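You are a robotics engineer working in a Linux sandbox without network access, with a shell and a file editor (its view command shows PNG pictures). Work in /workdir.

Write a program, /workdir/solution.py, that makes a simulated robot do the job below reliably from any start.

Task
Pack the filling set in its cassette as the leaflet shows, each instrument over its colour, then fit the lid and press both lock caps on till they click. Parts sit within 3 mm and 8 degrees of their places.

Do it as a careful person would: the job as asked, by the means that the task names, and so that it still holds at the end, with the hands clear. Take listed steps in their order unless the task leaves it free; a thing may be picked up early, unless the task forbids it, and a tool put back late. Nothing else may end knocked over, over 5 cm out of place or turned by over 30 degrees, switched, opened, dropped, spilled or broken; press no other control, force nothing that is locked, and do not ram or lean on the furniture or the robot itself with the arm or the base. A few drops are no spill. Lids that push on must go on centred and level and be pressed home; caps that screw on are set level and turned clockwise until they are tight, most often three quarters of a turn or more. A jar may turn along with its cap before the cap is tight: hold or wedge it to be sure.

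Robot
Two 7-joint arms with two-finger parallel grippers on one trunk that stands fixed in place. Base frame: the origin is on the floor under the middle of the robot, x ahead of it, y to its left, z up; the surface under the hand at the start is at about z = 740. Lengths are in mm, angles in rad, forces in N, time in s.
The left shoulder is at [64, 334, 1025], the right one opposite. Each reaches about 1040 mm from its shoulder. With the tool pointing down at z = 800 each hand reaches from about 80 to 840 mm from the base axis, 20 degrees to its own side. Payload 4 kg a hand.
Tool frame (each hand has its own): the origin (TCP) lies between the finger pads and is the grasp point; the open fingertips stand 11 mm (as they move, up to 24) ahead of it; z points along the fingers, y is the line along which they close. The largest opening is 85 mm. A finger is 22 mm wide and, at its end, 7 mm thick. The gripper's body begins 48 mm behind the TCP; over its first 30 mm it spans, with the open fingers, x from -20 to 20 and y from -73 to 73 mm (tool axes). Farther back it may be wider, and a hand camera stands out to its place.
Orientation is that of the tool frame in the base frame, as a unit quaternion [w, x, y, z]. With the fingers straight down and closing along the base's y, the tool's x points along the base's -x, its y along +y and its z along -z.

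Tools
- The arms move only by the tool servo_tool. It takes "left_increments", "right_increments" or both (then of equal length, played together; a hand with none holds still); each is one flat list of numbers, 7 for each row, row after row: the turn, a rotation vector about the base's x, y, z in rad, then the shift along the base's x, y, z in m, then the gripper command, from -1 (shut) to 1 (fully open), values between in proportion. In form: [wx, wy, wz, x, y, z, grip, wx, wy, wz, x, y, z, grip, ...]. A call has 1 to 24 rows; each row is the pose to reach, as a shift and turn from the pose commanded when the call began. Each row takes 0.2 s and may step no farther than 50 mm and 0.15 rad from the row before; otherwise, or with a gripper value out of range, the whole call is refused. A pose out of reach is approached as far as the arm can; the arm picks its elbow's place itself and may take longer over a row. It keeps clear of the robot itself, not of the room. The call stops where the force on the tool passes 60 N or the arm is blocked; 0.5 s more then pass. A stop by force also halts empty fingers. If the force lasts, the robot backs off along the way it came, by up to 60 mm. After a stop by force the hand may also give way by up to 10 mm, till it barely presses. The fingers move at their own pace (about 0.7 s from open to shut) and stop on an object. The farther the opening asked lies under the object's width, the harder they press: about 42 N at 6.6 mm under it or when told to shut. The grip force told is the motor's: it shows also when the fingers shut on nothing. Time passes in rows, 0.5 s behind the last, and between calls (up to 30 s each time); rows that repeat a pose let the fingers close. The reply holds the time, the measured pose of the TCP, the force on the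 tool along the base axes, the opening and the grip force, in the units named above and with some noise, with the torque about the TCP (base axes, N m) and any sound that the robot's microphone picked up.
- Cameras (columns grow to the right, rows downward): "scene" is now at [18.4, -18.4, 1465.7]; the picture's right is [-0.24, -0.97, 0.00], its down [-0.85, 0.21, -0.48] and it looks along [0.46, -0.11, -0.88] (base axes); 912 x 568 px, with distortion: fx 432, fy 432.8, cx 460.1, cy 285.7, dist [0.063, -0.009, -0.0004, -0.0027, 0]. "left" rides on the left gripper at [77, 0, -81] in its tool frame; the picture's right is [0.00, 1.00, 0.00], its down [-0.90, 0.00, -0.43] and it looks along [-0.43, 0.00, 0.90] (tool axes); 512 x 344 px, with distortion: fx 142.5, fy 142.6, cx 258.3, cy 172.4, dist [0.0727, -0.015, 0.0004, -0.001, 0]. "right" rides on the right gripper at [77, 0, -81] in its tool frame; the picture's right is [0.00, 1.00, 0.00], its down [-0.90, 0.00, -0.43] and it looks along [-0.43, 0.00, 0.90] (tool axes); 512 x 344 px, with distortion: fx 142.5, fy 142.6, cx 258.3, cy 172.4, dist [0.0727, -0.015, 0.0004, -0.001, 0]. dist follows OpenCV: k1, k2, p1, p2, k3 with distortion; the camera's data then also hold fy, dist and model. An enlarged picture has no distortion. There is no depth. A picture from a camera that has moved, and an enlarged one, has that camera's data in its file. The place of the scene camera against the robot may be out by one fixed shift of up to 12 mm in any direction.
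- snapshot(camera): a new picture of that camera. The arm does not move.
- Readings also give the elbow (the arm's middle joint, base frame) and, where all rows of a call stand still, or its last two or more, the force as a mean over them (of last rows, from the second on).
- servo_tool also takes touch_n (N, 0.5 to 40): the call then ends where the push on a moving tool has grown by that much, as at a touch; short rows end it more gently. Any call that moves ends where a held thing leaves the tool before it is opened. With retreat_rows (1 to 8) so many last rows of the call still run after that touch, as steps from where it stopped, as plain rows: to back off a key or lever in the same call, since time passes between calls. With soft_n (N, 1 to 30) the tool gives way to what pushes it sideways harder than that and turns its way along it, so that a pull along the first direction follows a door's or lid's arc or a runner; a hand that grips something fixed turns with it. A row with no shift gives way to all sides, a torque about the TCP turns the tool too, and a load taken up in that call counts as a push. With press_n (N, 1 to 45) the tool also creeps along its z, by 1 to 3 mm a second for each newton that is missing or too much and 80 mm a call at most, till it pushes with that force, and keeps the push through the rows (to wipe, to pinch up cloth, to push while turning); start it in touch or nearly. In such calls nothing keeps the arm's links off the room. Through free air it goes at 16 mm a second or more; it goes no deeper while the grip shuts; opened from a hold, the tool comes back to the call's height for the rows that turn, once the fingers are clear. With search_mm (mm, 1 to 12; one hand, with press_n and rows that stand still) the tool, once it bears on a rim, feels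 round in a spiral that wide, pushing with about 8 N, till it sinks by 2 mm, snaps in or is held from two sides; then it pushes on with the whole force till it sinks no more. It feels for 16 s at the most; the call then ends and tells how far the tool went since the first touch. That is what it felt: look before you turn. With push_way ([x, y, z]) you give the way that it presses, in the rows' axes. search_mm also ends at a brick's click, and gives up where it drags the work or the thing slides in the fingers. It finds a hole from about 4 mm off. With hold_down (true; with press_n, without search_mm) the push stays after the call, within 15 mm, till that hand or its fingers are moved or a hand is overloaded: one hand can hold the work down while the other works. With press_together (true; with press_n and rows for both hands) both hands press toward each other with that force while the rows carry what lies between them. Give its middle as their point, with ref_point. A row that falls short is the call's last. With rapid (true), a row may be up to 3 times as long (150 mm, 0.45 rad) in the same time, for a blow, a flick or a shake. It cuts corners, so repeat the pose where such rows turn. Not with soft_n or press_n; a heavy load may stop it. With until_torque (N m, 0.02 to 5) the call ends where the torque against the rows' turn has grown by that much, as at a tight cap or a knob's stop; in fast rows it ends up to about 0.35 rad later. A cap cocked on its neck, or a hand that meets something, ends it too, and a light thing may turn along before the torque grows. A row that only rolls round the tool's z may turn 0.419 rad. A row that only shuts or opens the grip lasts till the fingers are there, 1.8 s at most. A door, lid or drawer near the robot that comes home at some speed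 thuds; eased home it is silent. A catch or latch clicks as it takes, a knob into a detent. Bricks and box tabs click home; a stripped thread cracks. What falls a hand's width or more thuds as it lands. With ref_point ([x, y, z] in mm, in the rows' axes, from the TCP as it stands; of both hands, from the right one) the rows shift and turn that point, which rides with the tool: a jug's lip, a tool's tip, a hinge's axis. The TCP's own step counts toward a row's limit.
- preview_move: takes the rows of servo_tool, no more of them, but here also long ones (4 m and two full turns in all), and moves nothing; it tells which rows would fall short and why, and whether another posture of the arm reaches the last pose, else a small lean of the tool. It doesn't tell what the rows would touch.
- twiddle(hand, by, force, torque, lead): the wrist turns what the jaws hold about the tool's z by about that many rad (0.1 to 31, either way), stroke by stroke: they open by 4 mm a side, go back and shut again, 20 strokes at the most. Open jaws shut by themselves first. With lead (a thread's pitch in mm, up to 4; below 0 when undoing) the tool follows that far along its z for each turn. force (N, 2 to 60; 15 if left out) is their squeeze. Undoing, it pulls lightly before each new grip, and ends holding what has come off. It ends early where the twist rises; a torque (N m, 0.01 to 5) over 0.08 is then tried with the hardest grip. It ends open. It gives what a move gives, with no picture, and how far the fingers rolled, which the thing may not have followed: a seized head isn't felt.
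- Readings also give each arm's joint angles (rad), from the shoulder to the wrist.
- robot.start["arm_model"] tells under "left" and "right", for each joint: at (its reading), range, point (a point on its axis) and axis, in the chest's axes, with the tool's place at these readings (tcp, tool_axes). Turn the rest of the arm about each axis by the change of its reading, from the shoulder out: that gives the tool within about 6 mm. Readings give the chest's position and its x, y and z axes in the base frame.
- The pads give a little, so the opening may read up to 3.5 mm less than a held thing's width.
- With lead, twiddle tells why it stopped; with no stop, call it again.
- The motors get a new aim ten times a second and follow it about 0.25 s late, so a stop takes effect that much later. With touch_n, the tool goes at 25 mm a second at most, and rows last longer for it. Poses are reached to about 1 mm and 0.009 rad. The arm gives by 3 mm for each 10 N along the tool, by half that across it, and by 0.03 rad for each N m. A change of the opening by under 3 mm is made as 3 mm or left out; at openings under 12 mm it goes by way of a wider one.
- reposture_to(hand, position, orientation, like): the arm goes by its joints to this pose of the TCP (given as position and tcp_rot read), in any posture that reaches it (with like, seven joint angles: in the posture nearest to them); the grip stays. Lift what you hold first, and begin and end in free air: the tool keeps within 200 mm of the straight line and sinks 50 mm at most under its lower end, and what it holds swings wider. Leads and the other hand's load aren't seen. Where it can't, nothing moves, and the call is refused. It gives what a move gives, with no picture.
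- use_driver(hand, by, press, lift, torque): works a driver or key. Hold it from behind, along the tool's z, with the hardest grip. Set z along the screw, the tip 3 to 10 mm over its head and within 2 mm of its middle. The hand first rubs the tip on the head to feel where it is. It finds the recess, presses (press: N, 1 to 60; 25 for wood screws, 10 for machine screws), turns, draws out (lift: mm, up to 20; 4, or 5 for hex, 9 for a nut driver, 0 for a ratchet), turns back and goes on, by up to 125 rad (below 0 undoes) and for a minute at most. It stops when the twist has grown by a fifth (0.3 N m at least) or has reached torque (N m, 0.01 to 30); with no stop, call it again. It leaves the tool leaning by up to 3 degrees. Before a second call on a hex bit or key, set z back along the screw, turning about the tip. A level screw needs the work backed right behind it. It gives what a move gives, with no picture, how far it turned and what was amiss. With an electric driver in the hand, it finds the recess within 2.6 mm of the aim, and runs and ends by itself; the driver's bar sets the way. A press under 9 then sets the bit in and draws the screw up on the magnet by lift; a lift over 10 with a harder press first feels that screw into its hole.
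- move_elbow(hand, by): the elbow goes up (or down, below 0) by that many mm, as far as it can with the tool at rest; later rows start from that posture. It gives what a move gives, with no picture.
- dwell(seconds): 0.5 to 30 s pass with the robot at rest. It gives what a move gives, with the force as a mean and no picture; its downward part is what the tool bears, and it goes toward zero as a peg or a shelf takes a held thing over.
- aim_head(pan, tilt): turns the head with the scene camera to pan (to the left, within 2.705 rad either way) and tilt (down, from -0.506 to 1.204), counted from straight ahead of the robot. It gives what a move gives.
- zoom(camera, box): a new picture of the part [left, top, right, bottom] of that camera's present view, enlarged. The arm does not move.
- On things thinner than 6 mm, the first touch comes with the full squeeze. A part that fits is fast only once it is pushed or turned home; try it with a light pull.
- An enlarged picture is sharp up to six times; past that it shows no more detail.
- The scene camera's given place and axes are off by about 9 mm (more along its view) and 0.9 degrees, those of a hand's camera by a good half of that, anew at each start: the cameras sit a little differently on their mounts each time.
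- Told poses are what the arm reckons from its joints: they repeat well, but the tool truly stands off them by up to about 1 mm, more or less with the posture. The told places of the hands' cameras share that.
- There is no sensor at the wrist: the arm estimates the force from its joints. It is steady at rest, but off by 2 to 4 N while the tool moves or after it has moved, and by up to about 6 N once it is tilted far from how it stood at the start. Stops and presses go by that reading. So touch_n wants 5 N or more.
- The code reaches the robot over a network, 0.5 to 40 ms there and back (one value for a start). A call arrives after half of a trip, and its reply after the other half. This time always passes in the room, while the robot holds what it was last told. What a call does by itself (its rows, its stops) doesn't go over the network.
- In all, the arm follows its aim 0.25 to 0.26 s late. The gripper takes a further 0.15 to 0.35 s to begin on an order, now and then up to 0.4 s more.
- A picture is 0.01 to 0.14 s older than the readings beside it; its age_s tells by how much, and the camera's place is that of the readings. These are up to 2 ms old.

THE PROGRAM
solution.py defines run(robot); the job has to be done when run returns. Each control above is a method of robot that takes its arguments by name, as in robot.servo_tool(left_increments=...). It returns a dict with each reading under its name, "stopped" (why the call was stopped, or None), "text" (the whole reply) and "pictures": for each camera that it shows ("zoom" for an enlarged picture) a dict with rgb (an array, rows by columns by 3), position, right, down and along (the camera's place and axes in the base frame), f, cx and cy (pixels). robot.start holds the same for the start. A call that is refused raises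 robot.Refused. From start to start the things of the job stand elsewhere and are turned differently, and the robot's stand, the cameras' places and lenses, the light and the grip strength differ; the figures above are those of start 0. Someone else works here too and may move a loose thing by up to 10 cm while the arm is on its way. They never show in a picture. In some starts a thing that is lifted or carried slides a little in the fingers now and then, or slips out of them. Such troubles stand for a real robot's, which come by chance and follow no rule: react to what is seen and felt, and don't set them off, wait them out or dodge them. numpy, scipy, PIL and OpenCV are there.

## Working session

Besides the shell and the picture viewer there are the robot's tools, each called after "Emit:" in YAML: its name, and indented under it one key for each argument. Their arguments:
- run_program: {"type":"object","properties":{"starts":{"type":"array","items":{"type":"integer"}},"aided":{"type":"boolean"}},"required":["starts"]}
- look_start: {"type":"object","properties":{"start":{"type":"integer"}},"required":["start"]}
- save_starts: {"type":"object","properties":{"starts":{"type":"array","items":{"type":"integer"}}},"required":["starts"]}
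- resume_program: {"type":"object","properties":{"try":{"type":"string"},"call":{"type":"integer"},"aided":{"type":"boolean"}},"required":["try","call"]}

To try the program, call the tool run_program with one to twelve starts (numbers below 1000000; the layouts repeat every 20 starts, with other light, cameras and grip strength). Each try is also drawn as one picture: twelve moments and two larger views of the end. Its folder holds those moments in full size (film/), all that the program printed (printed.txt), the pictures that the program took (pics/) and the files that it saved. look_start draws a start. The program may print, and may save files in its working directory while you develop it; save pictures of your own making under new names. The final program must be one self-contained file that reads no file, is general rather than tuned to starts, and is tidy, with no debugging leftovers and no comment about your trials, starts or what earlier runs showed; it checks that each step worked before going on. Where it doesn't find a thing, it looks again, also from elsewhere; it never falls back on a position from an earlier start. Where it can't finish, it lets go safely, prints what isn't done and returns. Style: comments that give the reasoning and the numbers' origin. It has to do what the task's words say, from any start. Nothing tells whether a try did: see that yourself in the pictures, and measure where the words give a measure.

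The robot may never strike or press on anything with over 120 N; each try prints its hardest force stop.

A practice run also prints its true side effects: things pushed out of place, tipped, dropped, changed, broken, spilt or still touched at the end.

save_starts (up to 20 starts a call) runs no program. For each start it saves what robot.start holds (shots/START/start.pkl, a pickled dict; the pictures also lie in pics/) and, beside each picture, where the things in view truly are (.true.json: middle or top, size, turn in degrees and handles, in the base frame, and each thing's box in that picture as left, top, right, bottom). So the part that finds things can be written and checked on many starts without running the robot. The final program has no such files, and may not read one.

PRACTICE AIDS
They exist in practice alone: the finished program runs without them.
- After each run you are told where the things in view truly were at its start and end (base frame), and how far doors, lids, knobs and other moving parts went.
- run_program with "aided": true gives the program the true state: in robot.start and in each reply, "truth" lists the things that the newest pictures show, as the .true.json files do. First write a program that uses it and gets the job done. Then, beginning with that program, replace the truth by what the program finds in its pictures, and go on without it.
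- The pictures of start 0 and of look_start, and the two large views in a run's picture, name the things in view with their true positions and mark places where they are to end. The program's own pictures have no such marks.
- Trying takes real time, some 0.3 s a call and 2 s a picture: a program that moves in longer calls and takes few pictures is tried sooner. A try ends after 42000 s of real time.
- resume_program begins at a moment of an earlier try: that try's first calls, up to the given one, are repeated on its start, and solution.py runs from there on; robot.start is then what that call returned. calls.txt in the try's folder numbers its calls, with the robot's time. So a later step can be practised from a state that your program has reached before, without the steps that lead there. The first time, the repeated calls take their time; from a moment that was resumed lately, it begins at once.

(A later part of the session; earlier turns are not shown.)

```bash
cd /workdir && cat src/1_geometry.py src/2_parts.py
```

```text
"""Pack the filling set in its cassette, fit the lid and press on both lock caps.

Every part has a small model made of convex solids. The hand cameras find a part by the edges of its
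model, and the same solids tell the planner where the fingers have room.

Lengths are in mm and angles in degrees. Poses are 4 x 4 matrices in the cassette's frame: its origin is
on the board under the cassette's middle, x points away from the robot and z up. Each arm keeps its own
measure of that frame, so that the errors of its joints cancel between what it sees and what it does.
"""
import itertools
from collections import namedtuple
from dataclasses import dataclass, replace
from functools import cached_property, lru_cache

import cv2
import numpy as np
from scipy.spatial import ConvexHull, KDTree
from scipy.spatial.transform import Rotation

X, Y, Z = np.eye(3)
SAME = np.eye(4)


# ---------------------------------------------------------------- poses

def shift(*offset):
    pose = np.eye(4)
    pose[:3, 3] = np.ravel(offset)
    return pose


def turn(axis, degrees):
    pose = np.eye(4)
    pose[:3, :3] = cv2.Rodrigues(np.radians(degrees) * np.asarray(axis, float))[0]
    return pose


def inverse(pose):
    return np.linalg.inv(pose)


def apply(pose, points):
    return np.asarray(points, float) @ pose[:3, :3].T + pose[:3, 3]


def nudged(pose, change):
    """The pose after a shift (first three numbers) and a turn about its origin (last three)."""
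    moved = turn(change[3:], 1) @ pose
    moved[:3, 3] = pose[:3, 3] + change[:3]
    return moved


def rotation_between(first, second):
    """The rotation vector, in degrees, that takes the first pose's axes to the second's."""
    return Rotation.from_matrix(second[:3, :3] @ first[:3, :3].T).as_rotvec(degrees=True)


def distance(first, second):
    return np.linalg.norm(first[:3, 3] - second[:3, 3])


def angle(first, second):
    """The angle between two directions."""
    return np.degrees(np.arctan2(np.linalg.norm(np.cross(first, second)), np.dot(first, second)))


def wrapped(degrees):
    return (degrees + 180) % 360 - 180


def yaw(pose):
    """The turn about the vertical of a pose whose y axis is about level."""
    return np.degrees(np.arctan2(-pose[0, 1], pose[1, 1]))


DOWN = turn(Y, 180)  # the tool pointing down, its camera on the robot's side


def heading(tool):
    """How far the tool is turned about the vertical from DOWN, whatever its lean."""
    _, _, z, w = Rotation.from_matrix((tool @ DOWN.T)[:3, :3]).as_quat()
    return np.degrees(2 * np.arctan2(z, w))


# ---------------------------------------------------------------- shapes

def rectangle(x, y, length, width):
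    return np.array([[-1, -1], [1, -1], [1, 1], [-1, 1]]) * [length / 2, width / 2] + [x, y]


def circle(radius, x=0.0, y=0.0):
    around = np.radians(np.arange(0, 360, 15))
    return radius * np.c_[np.cos(around), np.sin(around)] + [x, y]


def level(outline, *heights):
    """A flat outline at each of these heights: one gives a marking, two the corners of a prism."""
    return np.vstack([np.c_[outline, np.full(len(outline), z)] for z in heights])


def box(xs, ys, zs):
    return np.array(list(itertools.product(xs, ys, zs)), float)


MARKING, SLOT = -1, -2  # the owners of edges that belong to no solid


class Shape:
    """Convex solids and flat outlines on top of them, with points spread along all their edges.

    Slots are outlines, going counter-clockwise, that are darker inside. That tells their two sides apart.
    """

    def __init__(self, solids, markings=(), slots=(), pitch=3.0):
        self.corners = np.vstack(solids)
        self.middle = (solids[0].min(axis=0) + solids[0].max(axis=0)) / 2
        self.radius = np.linalg.norm(self.corners - self.middle, axis=1).max()
        self.planes, edges = [], []
        for index, corners in enumerate(solids):
            hull = ConvexHull(corners)
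            self.planes.append(np.unique(hull.equations.round(6), axis=0))
            normals = hull.equations[:, :3]
            for face, neighbours in enumerate(hull.neighbors):
                for opposite, other in enumerate(neighbours):
                    if other > face and normals[face] @ normals[other] < 0.9999:
                        ends = corners[np.delete(hull.simplices[face], opposite)]
                        edges.append((*ends, normals[face], normals[other], index))
        for kind, outlines in ((MARKING, markings), (SLOT, slots)):
            for outline in outlines:
                edges += [(a, b, Z, Z, kind) for a, b in zip(outline, np.roll(outline, 1, axis=0))]

        start, end, face_a, face_b, owner = map(np.array, zip(*edges))
        length = np.linalg.norm(end - start, axis=1)
        count = np.ceil(length / pitch).astype(int)
        edge = np.repeat(np.arange(len(edges)), count)
        share = np.concatenate([(np.arange(n) + 0.5) / n for n in count])
        self.points = start[edge] + share[:, None] * (end - start)[edge]
        self.tangents = ((end - start) / length[:, None])[edge]
        self.lengths = (length / count)[edge]
        self.faces = face_a[edge], face_b[edge]
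        self.owner = owner[edge]
        self.core = self.middle + 0.6 * (self.points[self.owner == 0] - self.middle)  # well inside the body
        # The facets of a round side (15 degrees apart) show as an edge only on the silhouette.
        self.crease = ((np.sum(face_a * face_b, axis=1) < 0.9) | (owner < 0))[edge]

    def gap(self, points):
        """About how far the nearest of these points is from the solids; below 0 is inside."""
        return min((points @ p[:, :3].T + p[:, 3]).max(axis=1).min(initial=np.inf) for p in self.planes)

    def hides(self, points, eye, grow=0.0, owner=None):
        """Which points the solids, grown by that much, hide from the eye."""
        hidden = np.zeros(len(points), bool)
        for index, planes in enumerate(self.planes):
            at_point = points @ planes[:, :3].T + planes[:, 3] - grow
            at_eye = planes[:, :3] @ eye + planes[:, 3] - grow
            crossing = at_point / (at_point - at_eye + 1e-9)
            enter = np.where(at_point > 0, np.where(at_eye < 0, crossing, 2), 0).max(axis=1)
            leave = np.where((at_point <= 0) & (at_eye > 0), crossing, 1).min(axis=1)
            hidden |= (enter < leave) & (True if owner is None else owner != index)
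        return hidden

    def seen_from(self, eye):
        """The indices of the edge points that show from this place in the shape's own frame."""
        front_a, front_b = (np.sum(face * (eye - self.points), axis=1) > 0 for face in self.faces)
        index = np.flatnonzero((front_a != front_b) | (front_a & self.crease))
        lifted = self.points[index] + 0.2 * Z * (self.owner[index, None] < 0)
        return index[~self.hides(lifted, eye, 0.05, self.owner[index])]


def clearance(shape, pose, things):
    """The gap between a shape and the nearest of these things, up to 5 mm."""
    least = 5.0
    own = apply(pose, np.vstack([shape.corners, shape.points]))
    low, high = own.min(axis=0) - least, own.max(axis=0) + least
    for thing, place in things:
        corners = apply(place, thing.corners)
        lower, upper = corners.min(axis=0) - 5, corners.max(axis=0) + 5
        if np.all((lower < high) & (upper > low)):
            points = apply(place, thing.points)
            points = points[np.all((points > low) & (points < high), axis=1)]
            inside = own[np.all((own > lower) & (own < upper), axis=1)]
            least = min(least, shape.gap(apply(inverse(pose), points)), thing.gap(apply(inverse(place), inside)))
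    return least


# ---------------------------------------------------------------- the gripper
# Sizes beyond those of the data sheet were measured in the hand cameras' pictures.

CAMERA = shift(77, 0, -81)  # in the tool frame
WRIST = np.array([0, 0, -309.5])  # the point where the three wrist axes meet, in the tool frame


def fingertip(opening):
    """How far the fingertips stand ahead of the TCP: each finger swings on a link 57.5 long."""
    return np.sqrt(57.5 ** 2 - (opening / 2 - 5.6) ** 2) - 33


def pads(opening):
    """The two finger pads: 22 wide, 6.5 thick and 37.5 long, with corners of radius 3.5 at the tip."""
    tip, inner = fingertip(opening), opening / 2
    profile = ((11, 37.5), (11, 3.5), (10.5, 1.75), (9.25, 0.5), (7.5, 0))
    pad = np.vstack([box((-x, x), (inner, inner + 6.5), [tip - back]) for x, back in profile])
    return [pad, pad * [1, -1, 1]]


@lru_cache(maxsize=None)
def gripper(opening, with_camera=True):
    """The hand as solids in the tool frame: from the pads back to the body, and the camera beside it."""
    tip, inner = fingertip(opening), opening / 2
    link = np.vstack([box((-6.4, 6.4), (inner + 6, inner + 11.9), [tip - 4.6]),
                      box((-6.4, 6.4), (inner + 6, inner + 13.8), [tip - 9.6]),
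                      box((-6.4, 6.4), (inner + 6, inner + 15), [tip - 37])])
    knuckle = np.vstack([box((-11, 11), (inner + 2, inner + 15), [tip - 37]),
                         box((-19, 19), (inner, inner + 25), [tip - 52]),
                         box((-20, 20), (inner / 3, min(inner + 55, 73)), [-62])])
    body = level(circle(46), -72, -200)
    camera = box((40, 94), (-48, 48), (-78, -120))
    mirror = [1, -1, 1]
    solids = [*pads(opening), link, link * mirror, knuckle, knuckle * mirror, body]
    return Shape(solids + [camera] * with_camera, pitch=50)


# ---------------------------------------------------------------- the set
# Sizes were measured in the hand cameras' pictures, and the seats read from the leaflet. A part's own
# frame has its origin under its middle, and x along its length.

FLOOR, RIM, PIN_Y, TABLE = 2.5, 30.0, 111.0, -10.0
COLOURS = ("red", "orange", "yellow", "green", "blue", "purple")
FIELD_X = -75 + 24 * np.arange(6)


def over_cassette(places):
    return np.all(np.abs(places) < [95, 100], axis=-1)


def cassette_shape():
    """The floor with its colour fields and slots, four walls, and two tabs that carry the lock pins."""
    solids = [box((-93, 93), (-98, 98), (0, FLOOR))]
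    for side in (1, -1):
        solids += [box((side * 92.5, side * 95), (-100, 100), (0, RIM)),
                   box((-95, 95), (side * 97.5, side * 100), (0, RIM)),
                   box((-12, 12), (side * 99, side * 122), (RIM - 2.5, RIM)),
                   np.vstack([level(circle(4, 0, side * PIN_Y), RIM, 39),
                              level(circle(2.2, 0, side * PIN_Y), 42)])]
    fields = [level(rectangle(x, 0, 16, 56), FLOOR) for x in FIELD_X]
    slots = [level(rectangle(x, side * y, 21.7, 3.7), FLOOR)
             for x in (-70, -35, 0, 35) for y in (60, 72, 84) for side in (1, -1)]
    return Shape(solids, fields, slots, pitch=7)


def rack_shape():
    """A bar with five whole teeth and two half ones; the notches between them are 24 apart."""
    solids = [box((-72.9, 72.9), (-6, 6), (0, 8))]
    for x in (-48, -24, 0, 24, 48):
        solids.append(np.vstack([level(rectangle(x, 0, 13.8, 12), 7, 16), level(rectangle(x, 0, 9.8, 12), 19)]))
    for side in (1, -1):
        solids.append(np.vstack([box((side * 65.1, side * 73), (-6, 6), (0, 16)),
                                 box((side * 67.1, side * 73), (-6, 6), [19])]))
    return Shape(solids)


def instrument_shape(colour):
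    """The handle's middle is the origin; the only tip of a single-ended instrument is at +x."""
    solids = [np.vstack([level(circle(4.8), -51, 51), level(circle(3), -57, 57)]), level(circle(1), 56, 65)]
    if colour in ("green", "blue", "purple"):
        solids.append(level(circle(1), -56, -65))
    solids = [corners[:, [2, 0, 1]] for corners in solids]
    if colour == "red":
        solids.append(level(circle(9.5, 74), -1, 1))
    return Shape(solids)


def holder_shape():
    """A block with bevelled edges, and five burs standing in it."""
    sides, top = rectangle(0, 0, 40, 15.5), rectangle(0, 0, 38, 14.5)
    ends, top_ends = rectangle(0, 0, 37.5, 18), rectangle(0, 0, 36.5, 16)
    block = np.vstack([level(np.vstack([sides, ends]), 0, 13), level(np.vstack([top, top_ends]), 14)])
    burs = [np.vstack([level(circle(0.8, x), 13), level(circle(1.3, x), 22), [[x, 0, 25]]]) for x in range(-14, 15, 7)]
    return Shape([block, *burs], pitch=2)


def lid_shape():
    """A slotted plate with a handle, and two tabs whose holes go over the pins."""
    solids = [box((-100, 100), (-95, 95), (0, 3)), box((-27, 27), (-6, 6), (2, 21)),
              box((99, 122), (-12, 12), (0, 3)), box((-99, -122), (-12, 12), (0, 3))]
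    slots = [level(rectangle(x, side * y, 3.8, 22), 3) for x in range(-84, 85, 12) for y in (14, 42, 70)
             for side in (1, -1) if y > 14 or abs(x) >= 48]
    return Shape(solids, slots=slots, pitch=11)


def bulge(radius, depth, low, high):
    """A disc with a rounded edge, which stands out by that depth half way up."""
    return np.vstack([level(circle(radius - depth + depth * np.sin(t)), low + (high - low) * (1 - np.cos(t)) / 2)
                      for t in np.linspace(0, np.pi, 9)])


CASSETTE, RACK, HOLDER, LID = cassette_shape(), rack_shape(), holder_shape(), lid_shape()
CARD = Shape([box((-18, 18), (-0.9, 0.9), (0, 24))], pitch=2)
POT = Shape([level(circle(11), 4.2, 24), bulge(11, 2, 0, 4)], slots=[level(circle(8.5), 24)])
CAP = Shape([level(circle(9), 0, 10), bulge(9, 1.8, 10, 15)])

# What stays on the board when the card and the instruments are gone, in their frames.
CARD_STAND = Shape([box((-23, 23), (-5, 5), (0, 8))])
CRADLE = Shape([box((x - 4, x + 4), (-9, 9), (-13, 1)) for x in (-40, 40)])

# The low rims round the seats, taken as solid blocks.
RIMS = Shape([level(outline, FLOOR, 7) for outline in (
    rectangle(-15, -42, 150, 16), rectangle(-15, 42, 150, 16), rectangle(77, 56, 22, 44),
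    rectangle(77, -6, 8, 44), circle(13, 77, -64))])

# A part that has been pushed into this space would lift the cassette by a tab.
UNDER_TABS = Shape([box((-12, 12), (side * 100, side * 122), (0, RIM - 3)) for side in (1, -1)])

# The cassette is nested on the board, so its frame also places the board and what stands behind it.
BOARD = np.array([[-218, -340], [102, 340]])  # two opposite corners
BENCH = np.array([[-272, -430], [120, 430]])  # the table, from its front edge to the leaflet
FURNITURE = Shape([box(*BOARD.T, (TABLE, 0)), box((BENCH[0, 0], 400), (-600, 600), (TABLE - 30, TABLE)),
                   np.vstack([box((118, 400), (-600, 600), [TABLE]), box((250, 400), (-600, 600), [255])]),  # leaflet
                   box((118, 400), (230, 600), (TABLE, 80))], pitch=10)  # linen tub

# The tool's pose in the part's frame. A penalty of 1 weighs as much as leaning the tool by 10 degrees.
# In a hold that isn't firm the part may swivel, so it only serves to bring the part into the open.
Hold = namedtuple("Hold", "tool width penalty firm")


def holds(width, pinch, depths, leans=range(-30, 31, 10), rolls=(0,), about=0, penalty=0.0, firm=True):
    """Ways to pinch a part at that point, the fingertips reaching past it by a depth (the best first).

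    The pads stay flat on the part when the tool leans about the line along which they close.
    """
    return [Hold(shift(pinch) @ turn(Z, about) @ turn(X, roll) @ turn(Y, lean) @ turn(Z, flip) @ DOWN
                 @ shift(0, 0, depth - fingertip(width)), width, penalty + depths.index(depth), firm)
            for depth, lean, roll, flip in itertools.product(depths, leans, rolls, (0, 180))]


def lying(shape, turned):
    """The pose of a shape that is turned so and lowered onto a surface, with its middle over the origin."""
    pose = turned @ shift(-shape.middle)
    return shift(0, 0, -apply(pose, shape.corners)[:, 2].min()) @ pose


def tipped(shape, axis, degrees=90):
    return [lying(shape, turn(axis, way * degrees)) for way in (1, -1)]


@dataclass(eq=False)
class Part:
    name: str
    shape: Shape
    colour: str
    seat: np.ndarray
    holds: list
    rests: tuple = (SAME,)  # the ways in which it can lie on a flat surface
    props: tuple = ()  # the ways in which it may be propped at the start
    slants: tuple = ()  # the turns from a rest with which it may land on something after a fall
    spins: tuple = (0, 180)  # the turns about its own z that make no difference to the packing
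    axis: np.ndarray = None  # about which it is round
    stand: Shape = None  # what holds it at the start
    leeway: float = 2.2  # how high it may be felt over its seat; caught on a rim it stands 3.3 or more
    pose: np.ndarray = None
    home: np.ndarray = None  # its pose in its stand
    packed: bool = False

    def middle(self, pose):
        return apply(pose, self.shape.middle)

    def levelled(self, pose):
        """The same pose of a round part, rolled about its axis till its y is level."""
        if self.axis is None:
            return pose
        up = Z @ pose[:3, :3]
        if self.axis is X:
            return pose @ turn(X, -np.degrees(np.arctan2(up[1], up[2])))
        return pose @ turn(Z, 180 + np.degrees(np.arctan2(up[1], up[0])) if up[2] < 0.999 else -yaw(pose))

    def unspun(self, pose, like):
        """The same pose of a round part, rolled about its axis till it is nearest to the other one."""
        if self.axis is None:
            return pose
        return pose @ turn(self.axis, rotation_between(pose, like) @ pose[:3, :3] @ self.axis)

    def apart(self, first, second):
        """How far two poses of the part differ, in mm and in degrees."""
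        if self.axis is None:
            turned = min(np.linalg.norm(rotation_between(first @ turn(Z, spin), second)) for spin in self.spins)
        else:
            turned = angle(first[:3, :3] @ self.axis, second[:3, :3] @ self.axis)
        return np.linalg.norm(self.middle(first) - self.middle(second)), turned


def filling_set():
    """The parts in the leaflet's order. The instruments and the card keep the way round that they have."""
    along_y, any_spin, steep, rolls = turn(Z, -90), range(0, 360, 30), range(-90, 91, 15), (-23, -11, 0, 11, 23)
    lengthwise = [turn(Y, degrees) for degrees in (-21, -14, -7, 7, 14, 21)]
    all_round = [turn(apply(turn(Z, way), Y), degrees) for way in range(0, 360, 45) for degrees in (7, 14)]

    # A rack that is hemmed in, or lies on its side, is taken by three teeth, with a corner of each pad in a notch.
    ways = (holds(12, 14 * Z, [6]) + holds(19, 9.5 * Z, [4], [0], (-90, 90))
            + holds(61.8, 1.4 * Z, [-10.5], (-45, 45), about=90)
            + [hold for y in (-13, 13) for hold in holds(61.8, (0, y, 13), [4], [0], about=90, firm=False)])
    racks = [Part("notched rack", RACK, "grey", shift(-15, y, FLOOR), ways, [SAME, *tipped(RACK, X)],
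                  slants=[*lengthwise, turn(X, 30), turn(X, -30)]) for y in (-42, 42)]

    # The tool rolls round a handle to keep its knuckles off the walls, and the racks' notches guide the handle
    # down from 6 high. An instrument that has fallen may be free only near one end.
    ways = holds(9, 0 * X, [5], (-15, 0, 15), rolls) + holds(9, 0 * X, [3], (-15, 0, 15), rolls, penalty=3)
    ways += [hold for x in (-40, -20, 20, 40) for hold in holds(9, x * X, [3], [0], rolls, penalty=5)]
    instruments = [Part(colour + " instrument", instrument_shape(colour), colour, shift(x, 0, 15.5) @ along_y, ways,
                        rests=[shift(0, 0, 4.7)], props=[shift(0, 0, 13)], slants=lengthwise, spins=[0], axis=X,
                        stand=CRADLE, leeway=6) for colour, x in zip(COLOURS, FIELD_X)]

    # The card is taken by its faces, and only by the top third, which stays above its rails and the pot.
    card = Part("card", CARD, "grey", shift(77, -6, FLOOR) @ along_y, holds(1.8, 21 * Z, [2.5]),
                spins=[0], stand=CARD_STAND)
    # A round part that has rolled against something leaves room for the fingers only at its two ends.
    ways = holds(22, 14 * Z, [5, 3], range(0, 181, 15)) + holds(24, 12 * Z, [2, -3], (0, 15), [90], penalty=2)
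    pot = Part("pot", POT, "grey", shift(77, -64, FLOOR), ways, [SAME, *tipped(POT, Y)],
               props=tipped(POT, Y, 32), spins=any_spin, axis=Z)  # it can lean like that on the board's edge
    holder = Part("bur holder", HOLDER, "pink", shift(77, 56, FLOOR) @ along_y,
                  holds(40, 11 * Z, [4, 1.5], steep, about=90) + holds(18, 11 * Z, [4, 1.5]),
                  [SAME, *tipped(HOLDER, X)], slants=[*lengthwise, turn(X, 45), turn(X, -45)])
    lid = Part("lid", LID, "grey", shift(0, 0, RIM) @ along_y, holds(12, 13 * Z, [7]), slants=all_round)
    # A cap is narrower than the pads, so beside a wall or the board's edge it is taken off their middle.
    ways = holds(18, 9 * Z, [5, 3], range(0, 181, 15)) + holds(15, 7.5 * Z, [2, -3], (0, 15), [90], penalty=2)
    ways += [hold for x in (-6, 6) for hold in holds(18, (x, 0, 9), [3], (0, 15), firm=False)]
    caps = [Part("lock cap", CAP, "grey", shift(0, y, 35), ways, [SAME, *tipped(CAP, Y)], spins=any_spin, axis=Z,
                 leeway=5) for y in (-PIN_Y, PIN_Y)]  # a cap first rests on the pin's bead
    return [*racks, *instruments, card, pot, holder], lid, caps
```

```bash
cd /workdir && cat src/3_vision.py
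```

```text
# ---------------------------------------------------------------- seeing

# Colours as measured once the camera's cast is taken out: hues in degrees, and the board's red, green and blue.
HUES = {"red": 2, "orange": 26, "yellow": 47, "green": 132, "blue": 216, "purple": 267, "pink": 330}
TEAL = np.array([0.68, 1, 1])
FAINT = 0.02  # the slope of an edge that counts by half: a step of about 5 % in brightness
ON_A_SURFACE = np.diag([10, 10, 0, 0, 0, 10.0])[[0, 1, 5]]  # each row: a likely change of a pose
ANYHOW = np.diag([10, 10, 5, 8, 8, 10.0])
BETWEEN_PADS = np.diag([0.1, 1, 0.1, 0.3, 0.1, 0.1])  # in the tool's axes: the fingers may meet off the middle
SLID = np.diag([5, 1, 5, 2, 10, 2.0])  # likewise: the part may have slid along the pads
PLACE_PITCH = 2.5
# Agreements: no wrong thing reaches the first, the right one reaches the second even in poor light, and a
# closer look adds up to the third. The likeliest of the three best fits is allowed more.
GOOD, FAIR, DOUBTS = 0.55, 0.42, (0.2, 0.12, 0.12)

Edges = namedtuple("Edges", "points pixels normals weights merits share")
Fit = namedtuple("Fit", "agreement pose")  # the agreement with the pictures runs from 0 to 1


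def best_of(fits):
    return max(fits, key=lambda fit: fit.agreement, default=Fit(0.0, None))


def sample(image, pixels):
    """The image at these pixels (rows by columns by 2), interpolated."""
    return cv2.remap(image, pixels.astype(np.float32), None, cv2.INTER_LINEAR, borderMode=cv2.BORDER_REPLICATE)


def slopes(image):
    return [cv2.Scharr(image, cv2.CV_32F, dx, 1 - dx, scale=1 / 32) for dx in (1, 0)]


def edge_strength(products, nx, ny, faint):
    """From 0 to 1, how much the colour changes along the normal (nx, ny) and not along the edge."""
    xx, xy, yy = products
    squared = np.clip(nx * nx * xx + 2 * nx * ny * xy + ny * ny * yy, 0, xx + yy)
    across, along = np.sqrt(squared), np.sqrt(xx + yy - squared)
    contrast = np.maximum(across - 1.5 * along, 0)
    return contrast / (contrast + faint), across


def slope_products(gx, gy):
    return [np.einsum("...c,...c", a, b) for a, b in ((gx, gx), (gx, gy), (gy, gy))]


class View:
    """An enlarged, and so undistorted, picture of a hand camera."""

    def __init__(self, picture, frame, tool, opening, mount, cast):
        self.focal, self.centre = picture["f"], np.array([picture["cx"], picture["cy"]])
        self.rgb, self.size = picture["rgb"], np.array(picture["rgb"].shape[1::-1])
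        self.tool, self.opening = tool, opening
        told = shift(picture["position"])
        told[:3, :3] = Rotation.from_matrix(np.c_[picture["right"], picture["down"], picture["along"]]).as_matrix()
        self.in_tool = inverse(frame @ tool) @ told
        self.remount(mount)
        # On a logarithmic scale an edge is as strong in the arm's shadow as in full light. Colour counts
        # more than brightness, or the green and blue handles would fade into the teal board.
        tone = np.log(self.rgb.astype(np.float32) + 20)
        self.tone = tone + 1.5 * (tone - tone.mean(axis=2, keepdims=True))
        self.gx, self.gy = slopes(cv2.GaussianBlur(self.tone, (0, 0), 0.8))
        self.hsv = cv2.cvtColor(cv2.blur((self.rgb / cast).astype(np.float32), (3, 3)), cv2.COLOR_RGB2HSV)

    def remount(self, mount):
        """Correct the camera's told place by a shift and turn in the tool frame."""
        self.camera = self.tool @ nudged(self.in_tool, mount)
        self.eye = self.camera[:3, 3]

    def project(self, points):
        local = (points - self.eye) @ self.camera[:3, :3]
        return self.focal * local[..., :2] / np.maximum(local[..., 2:], 1) + self.centre

    def scale(self, point):
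        """Pixels to the mm at that point."""
        return self.focal / max((point - self.eye) @ self.camera[:3, 2], 1)

    @cached_property
    def clear(self):
        """A mask that is 1 where the fingers leave the view free, and 0 at the picture's rim."""
        u, v = np.meshgrid(*(np.linspace(0, n - 1, n // 4) for n in self.size))
        rays = np.c_[(np.c_[u.ravel(), v.ravel()] - self.centre) / self.focal, np.ones(u.size)]
        return cv2.resize(self.shows(apply(self.camera, 400 * rays)).reshape(u.shape).astype(np.uint8), self.size)

    def unexplained(self, things):
        """The clear mask, less the edges of things that are known."""
        mask = self.clear.copy()
        for shape, pose in things:
            index = shape.seen_from(apply(inverse(pose), self.eye))
            index = index[self.shows(apply(pose, shape.points[index]))]
            half = shape.tangents[index] * shape.lengths[index, None] / 2
            ends = self.project(apply(pose, shape.points[index, None] + np.stack([half, -half], axis=1)))
            cv2.polylines(mask, list(ends.round().astype(np.int32)), False, 0, 3)
        return mask

    def shows(self, points, others=()):
        """Which points are in the picture and hidden by neither the fingers nor the other things."""
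        pixels = self.project(points)
        shown = np.all((pixels > 3) & (pixels < self.size - 4), axis=1)
        for shape, pose in [(gripper(round(self.opening), False), self.tool), *others]:
            back = inverse(pose)
            shown[shown] = ~shape.hides(apply(back, points[shown]), apply(back, self.eye), 0.5)
        return shown

    def pick(self, image, points):
        """The image's values at these points, all of which are in the picture."""
        column, row = self.project(points).round().astype(int).T
        return image[row, column]

    def coloured(self, points, colour):
        """Which of these points have that colour. The board's saturation is 0.32, and pink pales in bright light."""
        hue, saturation, _ = self.pick(self.hsv, points).T
        if colour == "grey":
            return saturation < 0.22
        spread, least = (30, 0.08) if colour == "pink" else (12, 0.3)
        return (np.abs(wrapped(hue - HUES[colour])) < spread) & (saturation > least)

    def edges(self, shape, pose, reach, others=()):
        """Pair each visible edge point of the shape with an edge of the picture at most reach pixels off."""
        index = shape.seen_from(apply(inverse(pose), self.eye))
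        whole = shape.lengths[index].sum()
        index = index[self.shows(apply(pose, shape.points[index]), others)]
        if not len(index):
            return None
        points = shape.points[index]
        pixels = self.project(apply(pose, points))
        run = self.project(apply(pose, points + shape.tangents[index])) - pixels
        normals = run[:, ::-1] * [-1, 1] / (np.linalg.norm(run, axis=1, keepdims=True) + 1e-9)
        steps = np.arange(-np.ceil(reach) - 0.5, np.ceil(reach) + 0.6, 0.5)
        line = pixels[:, None] + steps[:, None] * normals[:, None]
        gx, gy, (nx, ny) = sample(self.gx, line), sample(self.gy, line), normals.T[..., None]
        strength, slope = edge_strength(slope_products(gx, gy), nx, ny, FAINT)
        strength *= (shape.owner[index, None] != SLOT) | (gx.sum(axis=2) * nx + gy.sum(axis=2) * ny < 0)
        before, here, after = slope[:, :-2], slope[:, 1:-1], slope[:, 2:]
        peaks = (here >= before) & (here > after)
        merit = peaks * strength[:, 1:-1] * np.exp(-(steps[1:-1] / reach) ** 2)
        best = np.arange(len(index)), merit.argmax(axis=1)
        vertex = 0.25 * (before - after)[best] / np.minimum((before - 2 * here + after)[best], -1e-9)
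        offsets = steps[1:-1][best[1]] + np.clip(vertex, -0.5, 0.5)
        weights = shape.lengths[index] * np.linalg.norm(run, axis=1) / self.scale(pose[:3, 3]) + 1e-9
        return Edges(points, pixels + offsets[:, None] * normals, normals, weights, merit[best],
                     shape.lengths[index].sum() / whole)

    def agreement(self, shape, pose, others):
        """How well the picture bears out the shape's edges, given that models and arms are good to 0.8 mm."""
        edges = self.edges(shape, pose, max(0.8 * self.scale(pose[:3, 3]), 1.5), others)
        # A sliver of a shape proves little, so less than a third of its edges counts in proportion.
        return np.average(edges.merits, weights=edges.weights) * min(1, 3 * edges.share) if edges else 0.0

    def misfit(self, edges, pose):
        """The weighted distances in pixels between a shape's edges and their partners."""
        apart = np.sum((self.project(apply(pose, edges.points)) - edges.pixels) * edges.normals, axis=1)
        return apart * np.sqrt(edges.weights * edges.merits)


def improved(residuals, values):
    """One Gauss-Newton step, on values that are scaled to be about 1."""
    now = residuals(values)
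    slope = np.array([residuals(values + step) - now for step in 1e-3 * np.eye(len(values))]).T / 1e-3
    return values - np.linalg.lstsq(slope, now, rcond=None)[0]


def refine(shape, start, views, others=(), freedom=ON_A_SURFACE, slack=1.5):
    """Fit a pose that is about slack mm off; the agreement is that of the worst view."""
    others = [(thing, place) for thing, place in others if distance(place, start) < thing.radius + shape.radius + 30]
    values, pose = np.zeros(len(freedom)), start
    for _ in range(25):  # whenever the fit has settled, the edges' reach is halved, down to 1.5 pixels
        reaches = [max(slack * view.scale(pose[:3, 3]), 1.5) for view in views]
        pairs = [(view, view.edges(shape, pose, reach, others)) for view, reach in zip(views, reaches)]
        if any(edges is None for _, edges in pairs):
            return Fit(0.0, start)

        def residuals(trial):
            moved = nudged(start, trial @ freedom)
            return np.concatenate([trial] + [view.misfit(edges, moved) for view, edges in pairs])

        values, last = improved(residuals, values), pose
        pose = nudged(start, values @ freedom)
        if np.abs(apply(pose - last, shape.corners)).max() < slack / 8 + 0.02:
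            if max(reaches) == 1.5:
                break
            slack /= 2
    return Fit(min(view.agreement(shape, pose, others) for view in views), pose)


def grid(xs, ys, pitch=PLACE_PITCH):
    """Places (x, y) within these limits."""
    return np.stack(np.meshgrid(np.arange(*xs, pitch), np.arange(*ys, pitch)), axis=-1).reshape(-1, 2)


def search(views, masks, shape, rest, places, turned, count, spread):
    """The likeliest poses of a shape near these places, scored; rest gives its height, tilt and rough heading.

    The pictures are redrawn as a map of the level of each edge. There perspective is gone, and one
    outline can be slid over all the places at once, as long as they are seen from about the same side.
    """
    middle = np.r_[places.mean(axis=0), rest[2, 3]]
    ray = np.mean([view.eye for view in views], axis=0) - middle
    radius = np.linalg.norm(apply(rest, shape.corners)[:, :2], axis=1).max()
    scale = min(view.scale(middle) for view in views)
    cell = max(1.2 / scale, radius / 70, 0.4)  # no finer than the pixels, or than the shape's size calls for
    border = int(radius / cell) + 2
    low = places.min(axis=0) - spread
    inner = ((places.max(axis=0) + spread - low) / cell).astype(int) + 1
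    xs, ys = (low[k] + cell * np.arange(-border, inner[k] + border) for k in (0, 1))
    ground = np.stack(np.meshgrid(xs, ys, [0.0], indexing="ij"), axis=-1)[:, :, 0]
    tones = [cv2.GaussianBlur(view.tone, (0, 0), 0.6 * cell * scale) for view in views]

    @lru_cache(maxsize=None)
    def maps(height):
        """The strength of edges at this height, for each of eight directions."""
        across = np.radians(np.arange(90, 270, 22.5, np.float32))[:, None, None]
        strengths = []
        for view, tone, mask in zip(views, tones, masks):
            pixels = view.project(ground + height * Z)
            products = slope_products(*slopes(sample(tone, pixels))[::-1])
            strengths.append(edge_strength(products, np.cos(across), np.sin(across), 1.5 * FAINT)[0])
            strengths[-1][:, sample(mask, pixels) == 0] = 0.25  # neither for nor against
        return np.mean(strengths, axis=0)

    best, best_turn = np.zeros(inner, np.float32), np.zeros(inner)
    step = np.degrees(2 * cell / radius)  # which moves the shape's ends by two cells
    for about in step * np.arange(-(turned // step), turned // step + 1):
        pose = turn(Z, about) @ rest
        index = shape.seen_from(apply(inverse(pose), ray + rest[2, 3] * Z))
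        points, tangents = apply(pose, shape.points[index]), shape.tangents[index] @ pose[:3, :3].T
        runs = (tangents - tangents[:, 2:] * ray / ray[2])[:, :2]  # how the edges run on the maps
        weights = shape.lengths[index] * np.linalg.norm(runs, axis=1)
        directions = np.round(np.degrees(np.arctan2(runs[:, 1], runs[:, 0])) / 22.5).astype(int) % 8
        cells, heights = np.round(points[:, :2] / cell).astype(int) + border, np.round(points[:, 2] / 1.5) * 1.5
        score = np.zeros(inner, np.float32)
        for (i, j), height, k, weight in zip(cells, heights, directions, weights / weights.sum()):
            cv2.scaleAdd(maps(height)[k, i:i + inner[0], j:j + inner[1]], weight, score, score)
        best_turn[score > best] = about
        best = np.maximum(best, score)

    allowed = np.zeros(inner, np.uint8)
    allowed[tuple(((places - low) / cell).astype(int).T)] = 1
    best *= cv2.dilate(allowed, np.ones((int(2 * spread / cell) | 1,) * 2, np.uint8))
    guesses = []
    while len(guesses) < count and best.max() > 0:
        i, j = np.unravel_index(best.argmax(), best.shape)
        guesses.append(Fit(best[i, j], shift(*(low + cell * np.array([i, j])), 0) @ turn(Z, best_turn[i, j]) @ rest))
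        cv2.circle(best, (int(j), int(i)), int(min(radius / 4, 7) / cell), 0, -1)
    return guesses


def search_near(view, mask, shape, pose, span, turned):
    rest = shift(*-pose[:2, 3], 0) @ pose
    return [guess.pose for guess in search([view], [mask], shape, rest, pose[None, :2, 3], turned, 2, span)]


def follow(shape, pose, view, others, span):
    """The best fit at the same height, within span mm and a few degrees of a pose.

    A rack that is out by one tooth fits nearly as well, so a far fit has to be clearly the better one.
    """
    guesses = search_near(view, view.unexplained(others), shape, pose, span, 4)
    fits = [refine(shape, guess, [view], others) for guess in [pose, *guesses]]
    return max(fits, key=lambda fit: fit.agreement - 0.1 * (distance(fit.pose, pose) > 10))


def best_first(fits):
    return sorted(fits, key=lambda fit: -fit.agreement)


def ranked(part, fits):
    """The best fit at each place, the best of them first."""
    kept = []
    for fit in best_first(fits):
        if all(part.apart(fit.pose, better.pose)[0] > 12 for better in kept):
            kept.append(fit)
    return kept


def borne(shape, pose, things):
    """Whether a shape rests on one of these things and isn't sunk into any. Rims and cradles are hollow."""
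    solid = [(thing, place) for thing, place in things if thing not in (RIMS, CRADLE)]
    return clearance(shape, shift(0, 0, -3) @ pose, things) < 0.5 and clearance(shape, pose, solid) > -2.5


def spot(part, views, others, surfaces):
    """Fits of a part anywhere in a pair of views, the best first; surfaces are pairs of a height and its places."""
    shape, masks = part.shape, [view.unexplained(others) for view in views]
    before = turn(Z, yaw(part.seat if part.pose is None else part.pose))

    def likeliest(grounds, rests):
        """Search only where the part's colour shows, in tiles small enough to be seen from one side."""
        guesses = []
        for (height, places), rest in itertools.product(grounds, rests):
            rest = shift(0, 0, height) @ before @ rest
            turned = 0 if part.axis is Z and rest[2, 2] > 0.999 else 90
            middles = level(places, part.middle(rest)[2])
            for view in views:
                middles = middles[view.shows(middles)]
            middles = middles[np.any([view.coloured(middles, part.colour) for view in views], axis=0)]
            places = middles[views[0].shows(middles, others), :2]
            tiles = (places - places.min(axis=0, initial=np.inf)) // (80 + 3 * shape.radius)
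            for tile in np.unique(tiles, axis=0):
                guesses += search(views, masks, shape, rest, places[np.all(tiles == tile, axis=1)], turned, 4,
                                  max(PLACE_PITCH, shape.radius / 6))
        return best_first(guesses)[:24]

    def judged(fit, askew):
        """The fit, marked down where the part's body would be of the wrong colour, or couldn't rest like that."""
        core = apply(fit.pose, shape.core)
        right = np.concatenate([view.coloured(core[view.shows(core, others)], part.colour) for view in views])
        agreement = fit.agreement * min(1, 2 * right.sum() / max(len(right), 1))
        if (askew or over_cassette(fit.pose[:2, 3])) and not borne(shape, fit.pose, others):
            agreement -= 0.15
        # More freedom always fits a little better, and the more so the smaller the shape is.
        return Fit(agreement - askew * min(3.5 / shape.radius, 0.1), fit.pose)

    bare = [(top, places) for top, places in surfaces if top <= FLOOR]
    guesses = best_first(likeliest(surfaces, part.rests) + likeliest(bare, part.props))[:24]
    poses = [guess.pose for guess in guesses] + [part.seat] * (part.pose is not None)
    fits = [judged(refine(shape, pose, views, others, slack=2), False) for pose in poses]
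    if best_of(fits).agreement < GOOD:  # it may lie askew on something, not far from where it fell
        guesses = ranked(part, fits)[:3]
        if part.pose is not None:
            near = [(top, places[np.linalg.norm(places - part.pose[:2, 3], axis=1) < 90]) for top, places in surfaces]
            turns = [slant @ rest for slant in part.slants for rest in part.rests]
            # Turned nearly upside down, a shape hides its finer details, and would fit too easily.
            guesses += likeliest(near, [lying(shape, turned) for turned in turns if turned[2, 2] > -0.6])
        fits += [judged(refine(shape, guess.pose, views, others, ANYHOW, 3), True) for guess in guesses]
    return ranked(part, fits)


def as_held(part, hold, view):
    """The hold, corrected by how the part shows between the fingers."""
    expected, axes = view.tool @ inverse(hold.tool), np.kron(np.eye(2), view.tool[:3, :3].T)
    fit = refine(part.shape, expected, [view], (), BETWEEN_PADS @ axes, 2)
    # One picture tells a slide toward the camera only by the part's size; the small parts leave that in doubt.
    if part.shape not in (CARD, POT, CAP):
        slid = refine(part.shape, expected, [view], (), SLID @ axes, 3)
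        if slid.agreement > fit.agreement + 0.2 and part.apart(slid.pose, expected)[0] < 6:
            fit = slid
    return hold._replace(tool=inverse(part.unspun(fit.pose, expected)) @ view.tool)


def find_cassette(view, near, span, turned):
    """The cassette in the view of a camera that isn't calibrated yet, and may misjudge heights by 16 mm."""
    guesses = [guess for rise in (-16, -8, 0, 8, 16)
               for guess in search_near(view, view.clear, CASSETTE, shift(0, 0, rise) @ near, span, turned)]
    fit = best_of(refine(CASSETTE, guess, [view], (), ANYHOW, 4) for guess in guesses)
    return fit.pose if fit.agreement > 0.62 else None  # a fit that is out by one row of slots stays below


def colour_cast(views):
    """The cast of a camera and the light, from the strip of bare board on the cassette's right."""
    strip = level(grid((-140, 100), (-170, -105)), 0)
    return np.median(np.vstack([view.pick(view.rgb, strip[view.shows(strip)]) for view in views]), axis=0) / TEAL


def calibrate(views):
    """The error of a hand camera's told mount, and the cassette's pose, from views of the cassette.

    Views from several sides fix everything but the camera's height on the tool, which looks the same as
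    the cassette's height. So the frame's height has to be right already.
    """
    pairs = [(view, find_cassette(view, SAME, 25, 4)) for view in views]
    pairs = [(view, view.edges(CASSETTE, seen, 1.5)) for view, seen in pairs if seen is not None]
    if len(pairs) < 3:
        return None

    def unpacked(values):
        for view in views:
            view.remount(values[:6])
        return nudged(SAME, values[6:] @ ON_A_SURFACE)

    def residuals(values):
        pose = unpacked(values)
        return np.concatenate([values / 10] + [view.misfit(edges, pose) for view, edges in pairs])

    values = np.zeros(9)
    for _ in range(4):
        values = improved(residuals, improved(residuals, values))
        pose = unpacked(values)
        pairs = [(view, view.edges(CASSETTE, pose, 2)) for view, _ in pairs]
    return values[:6], pose
```

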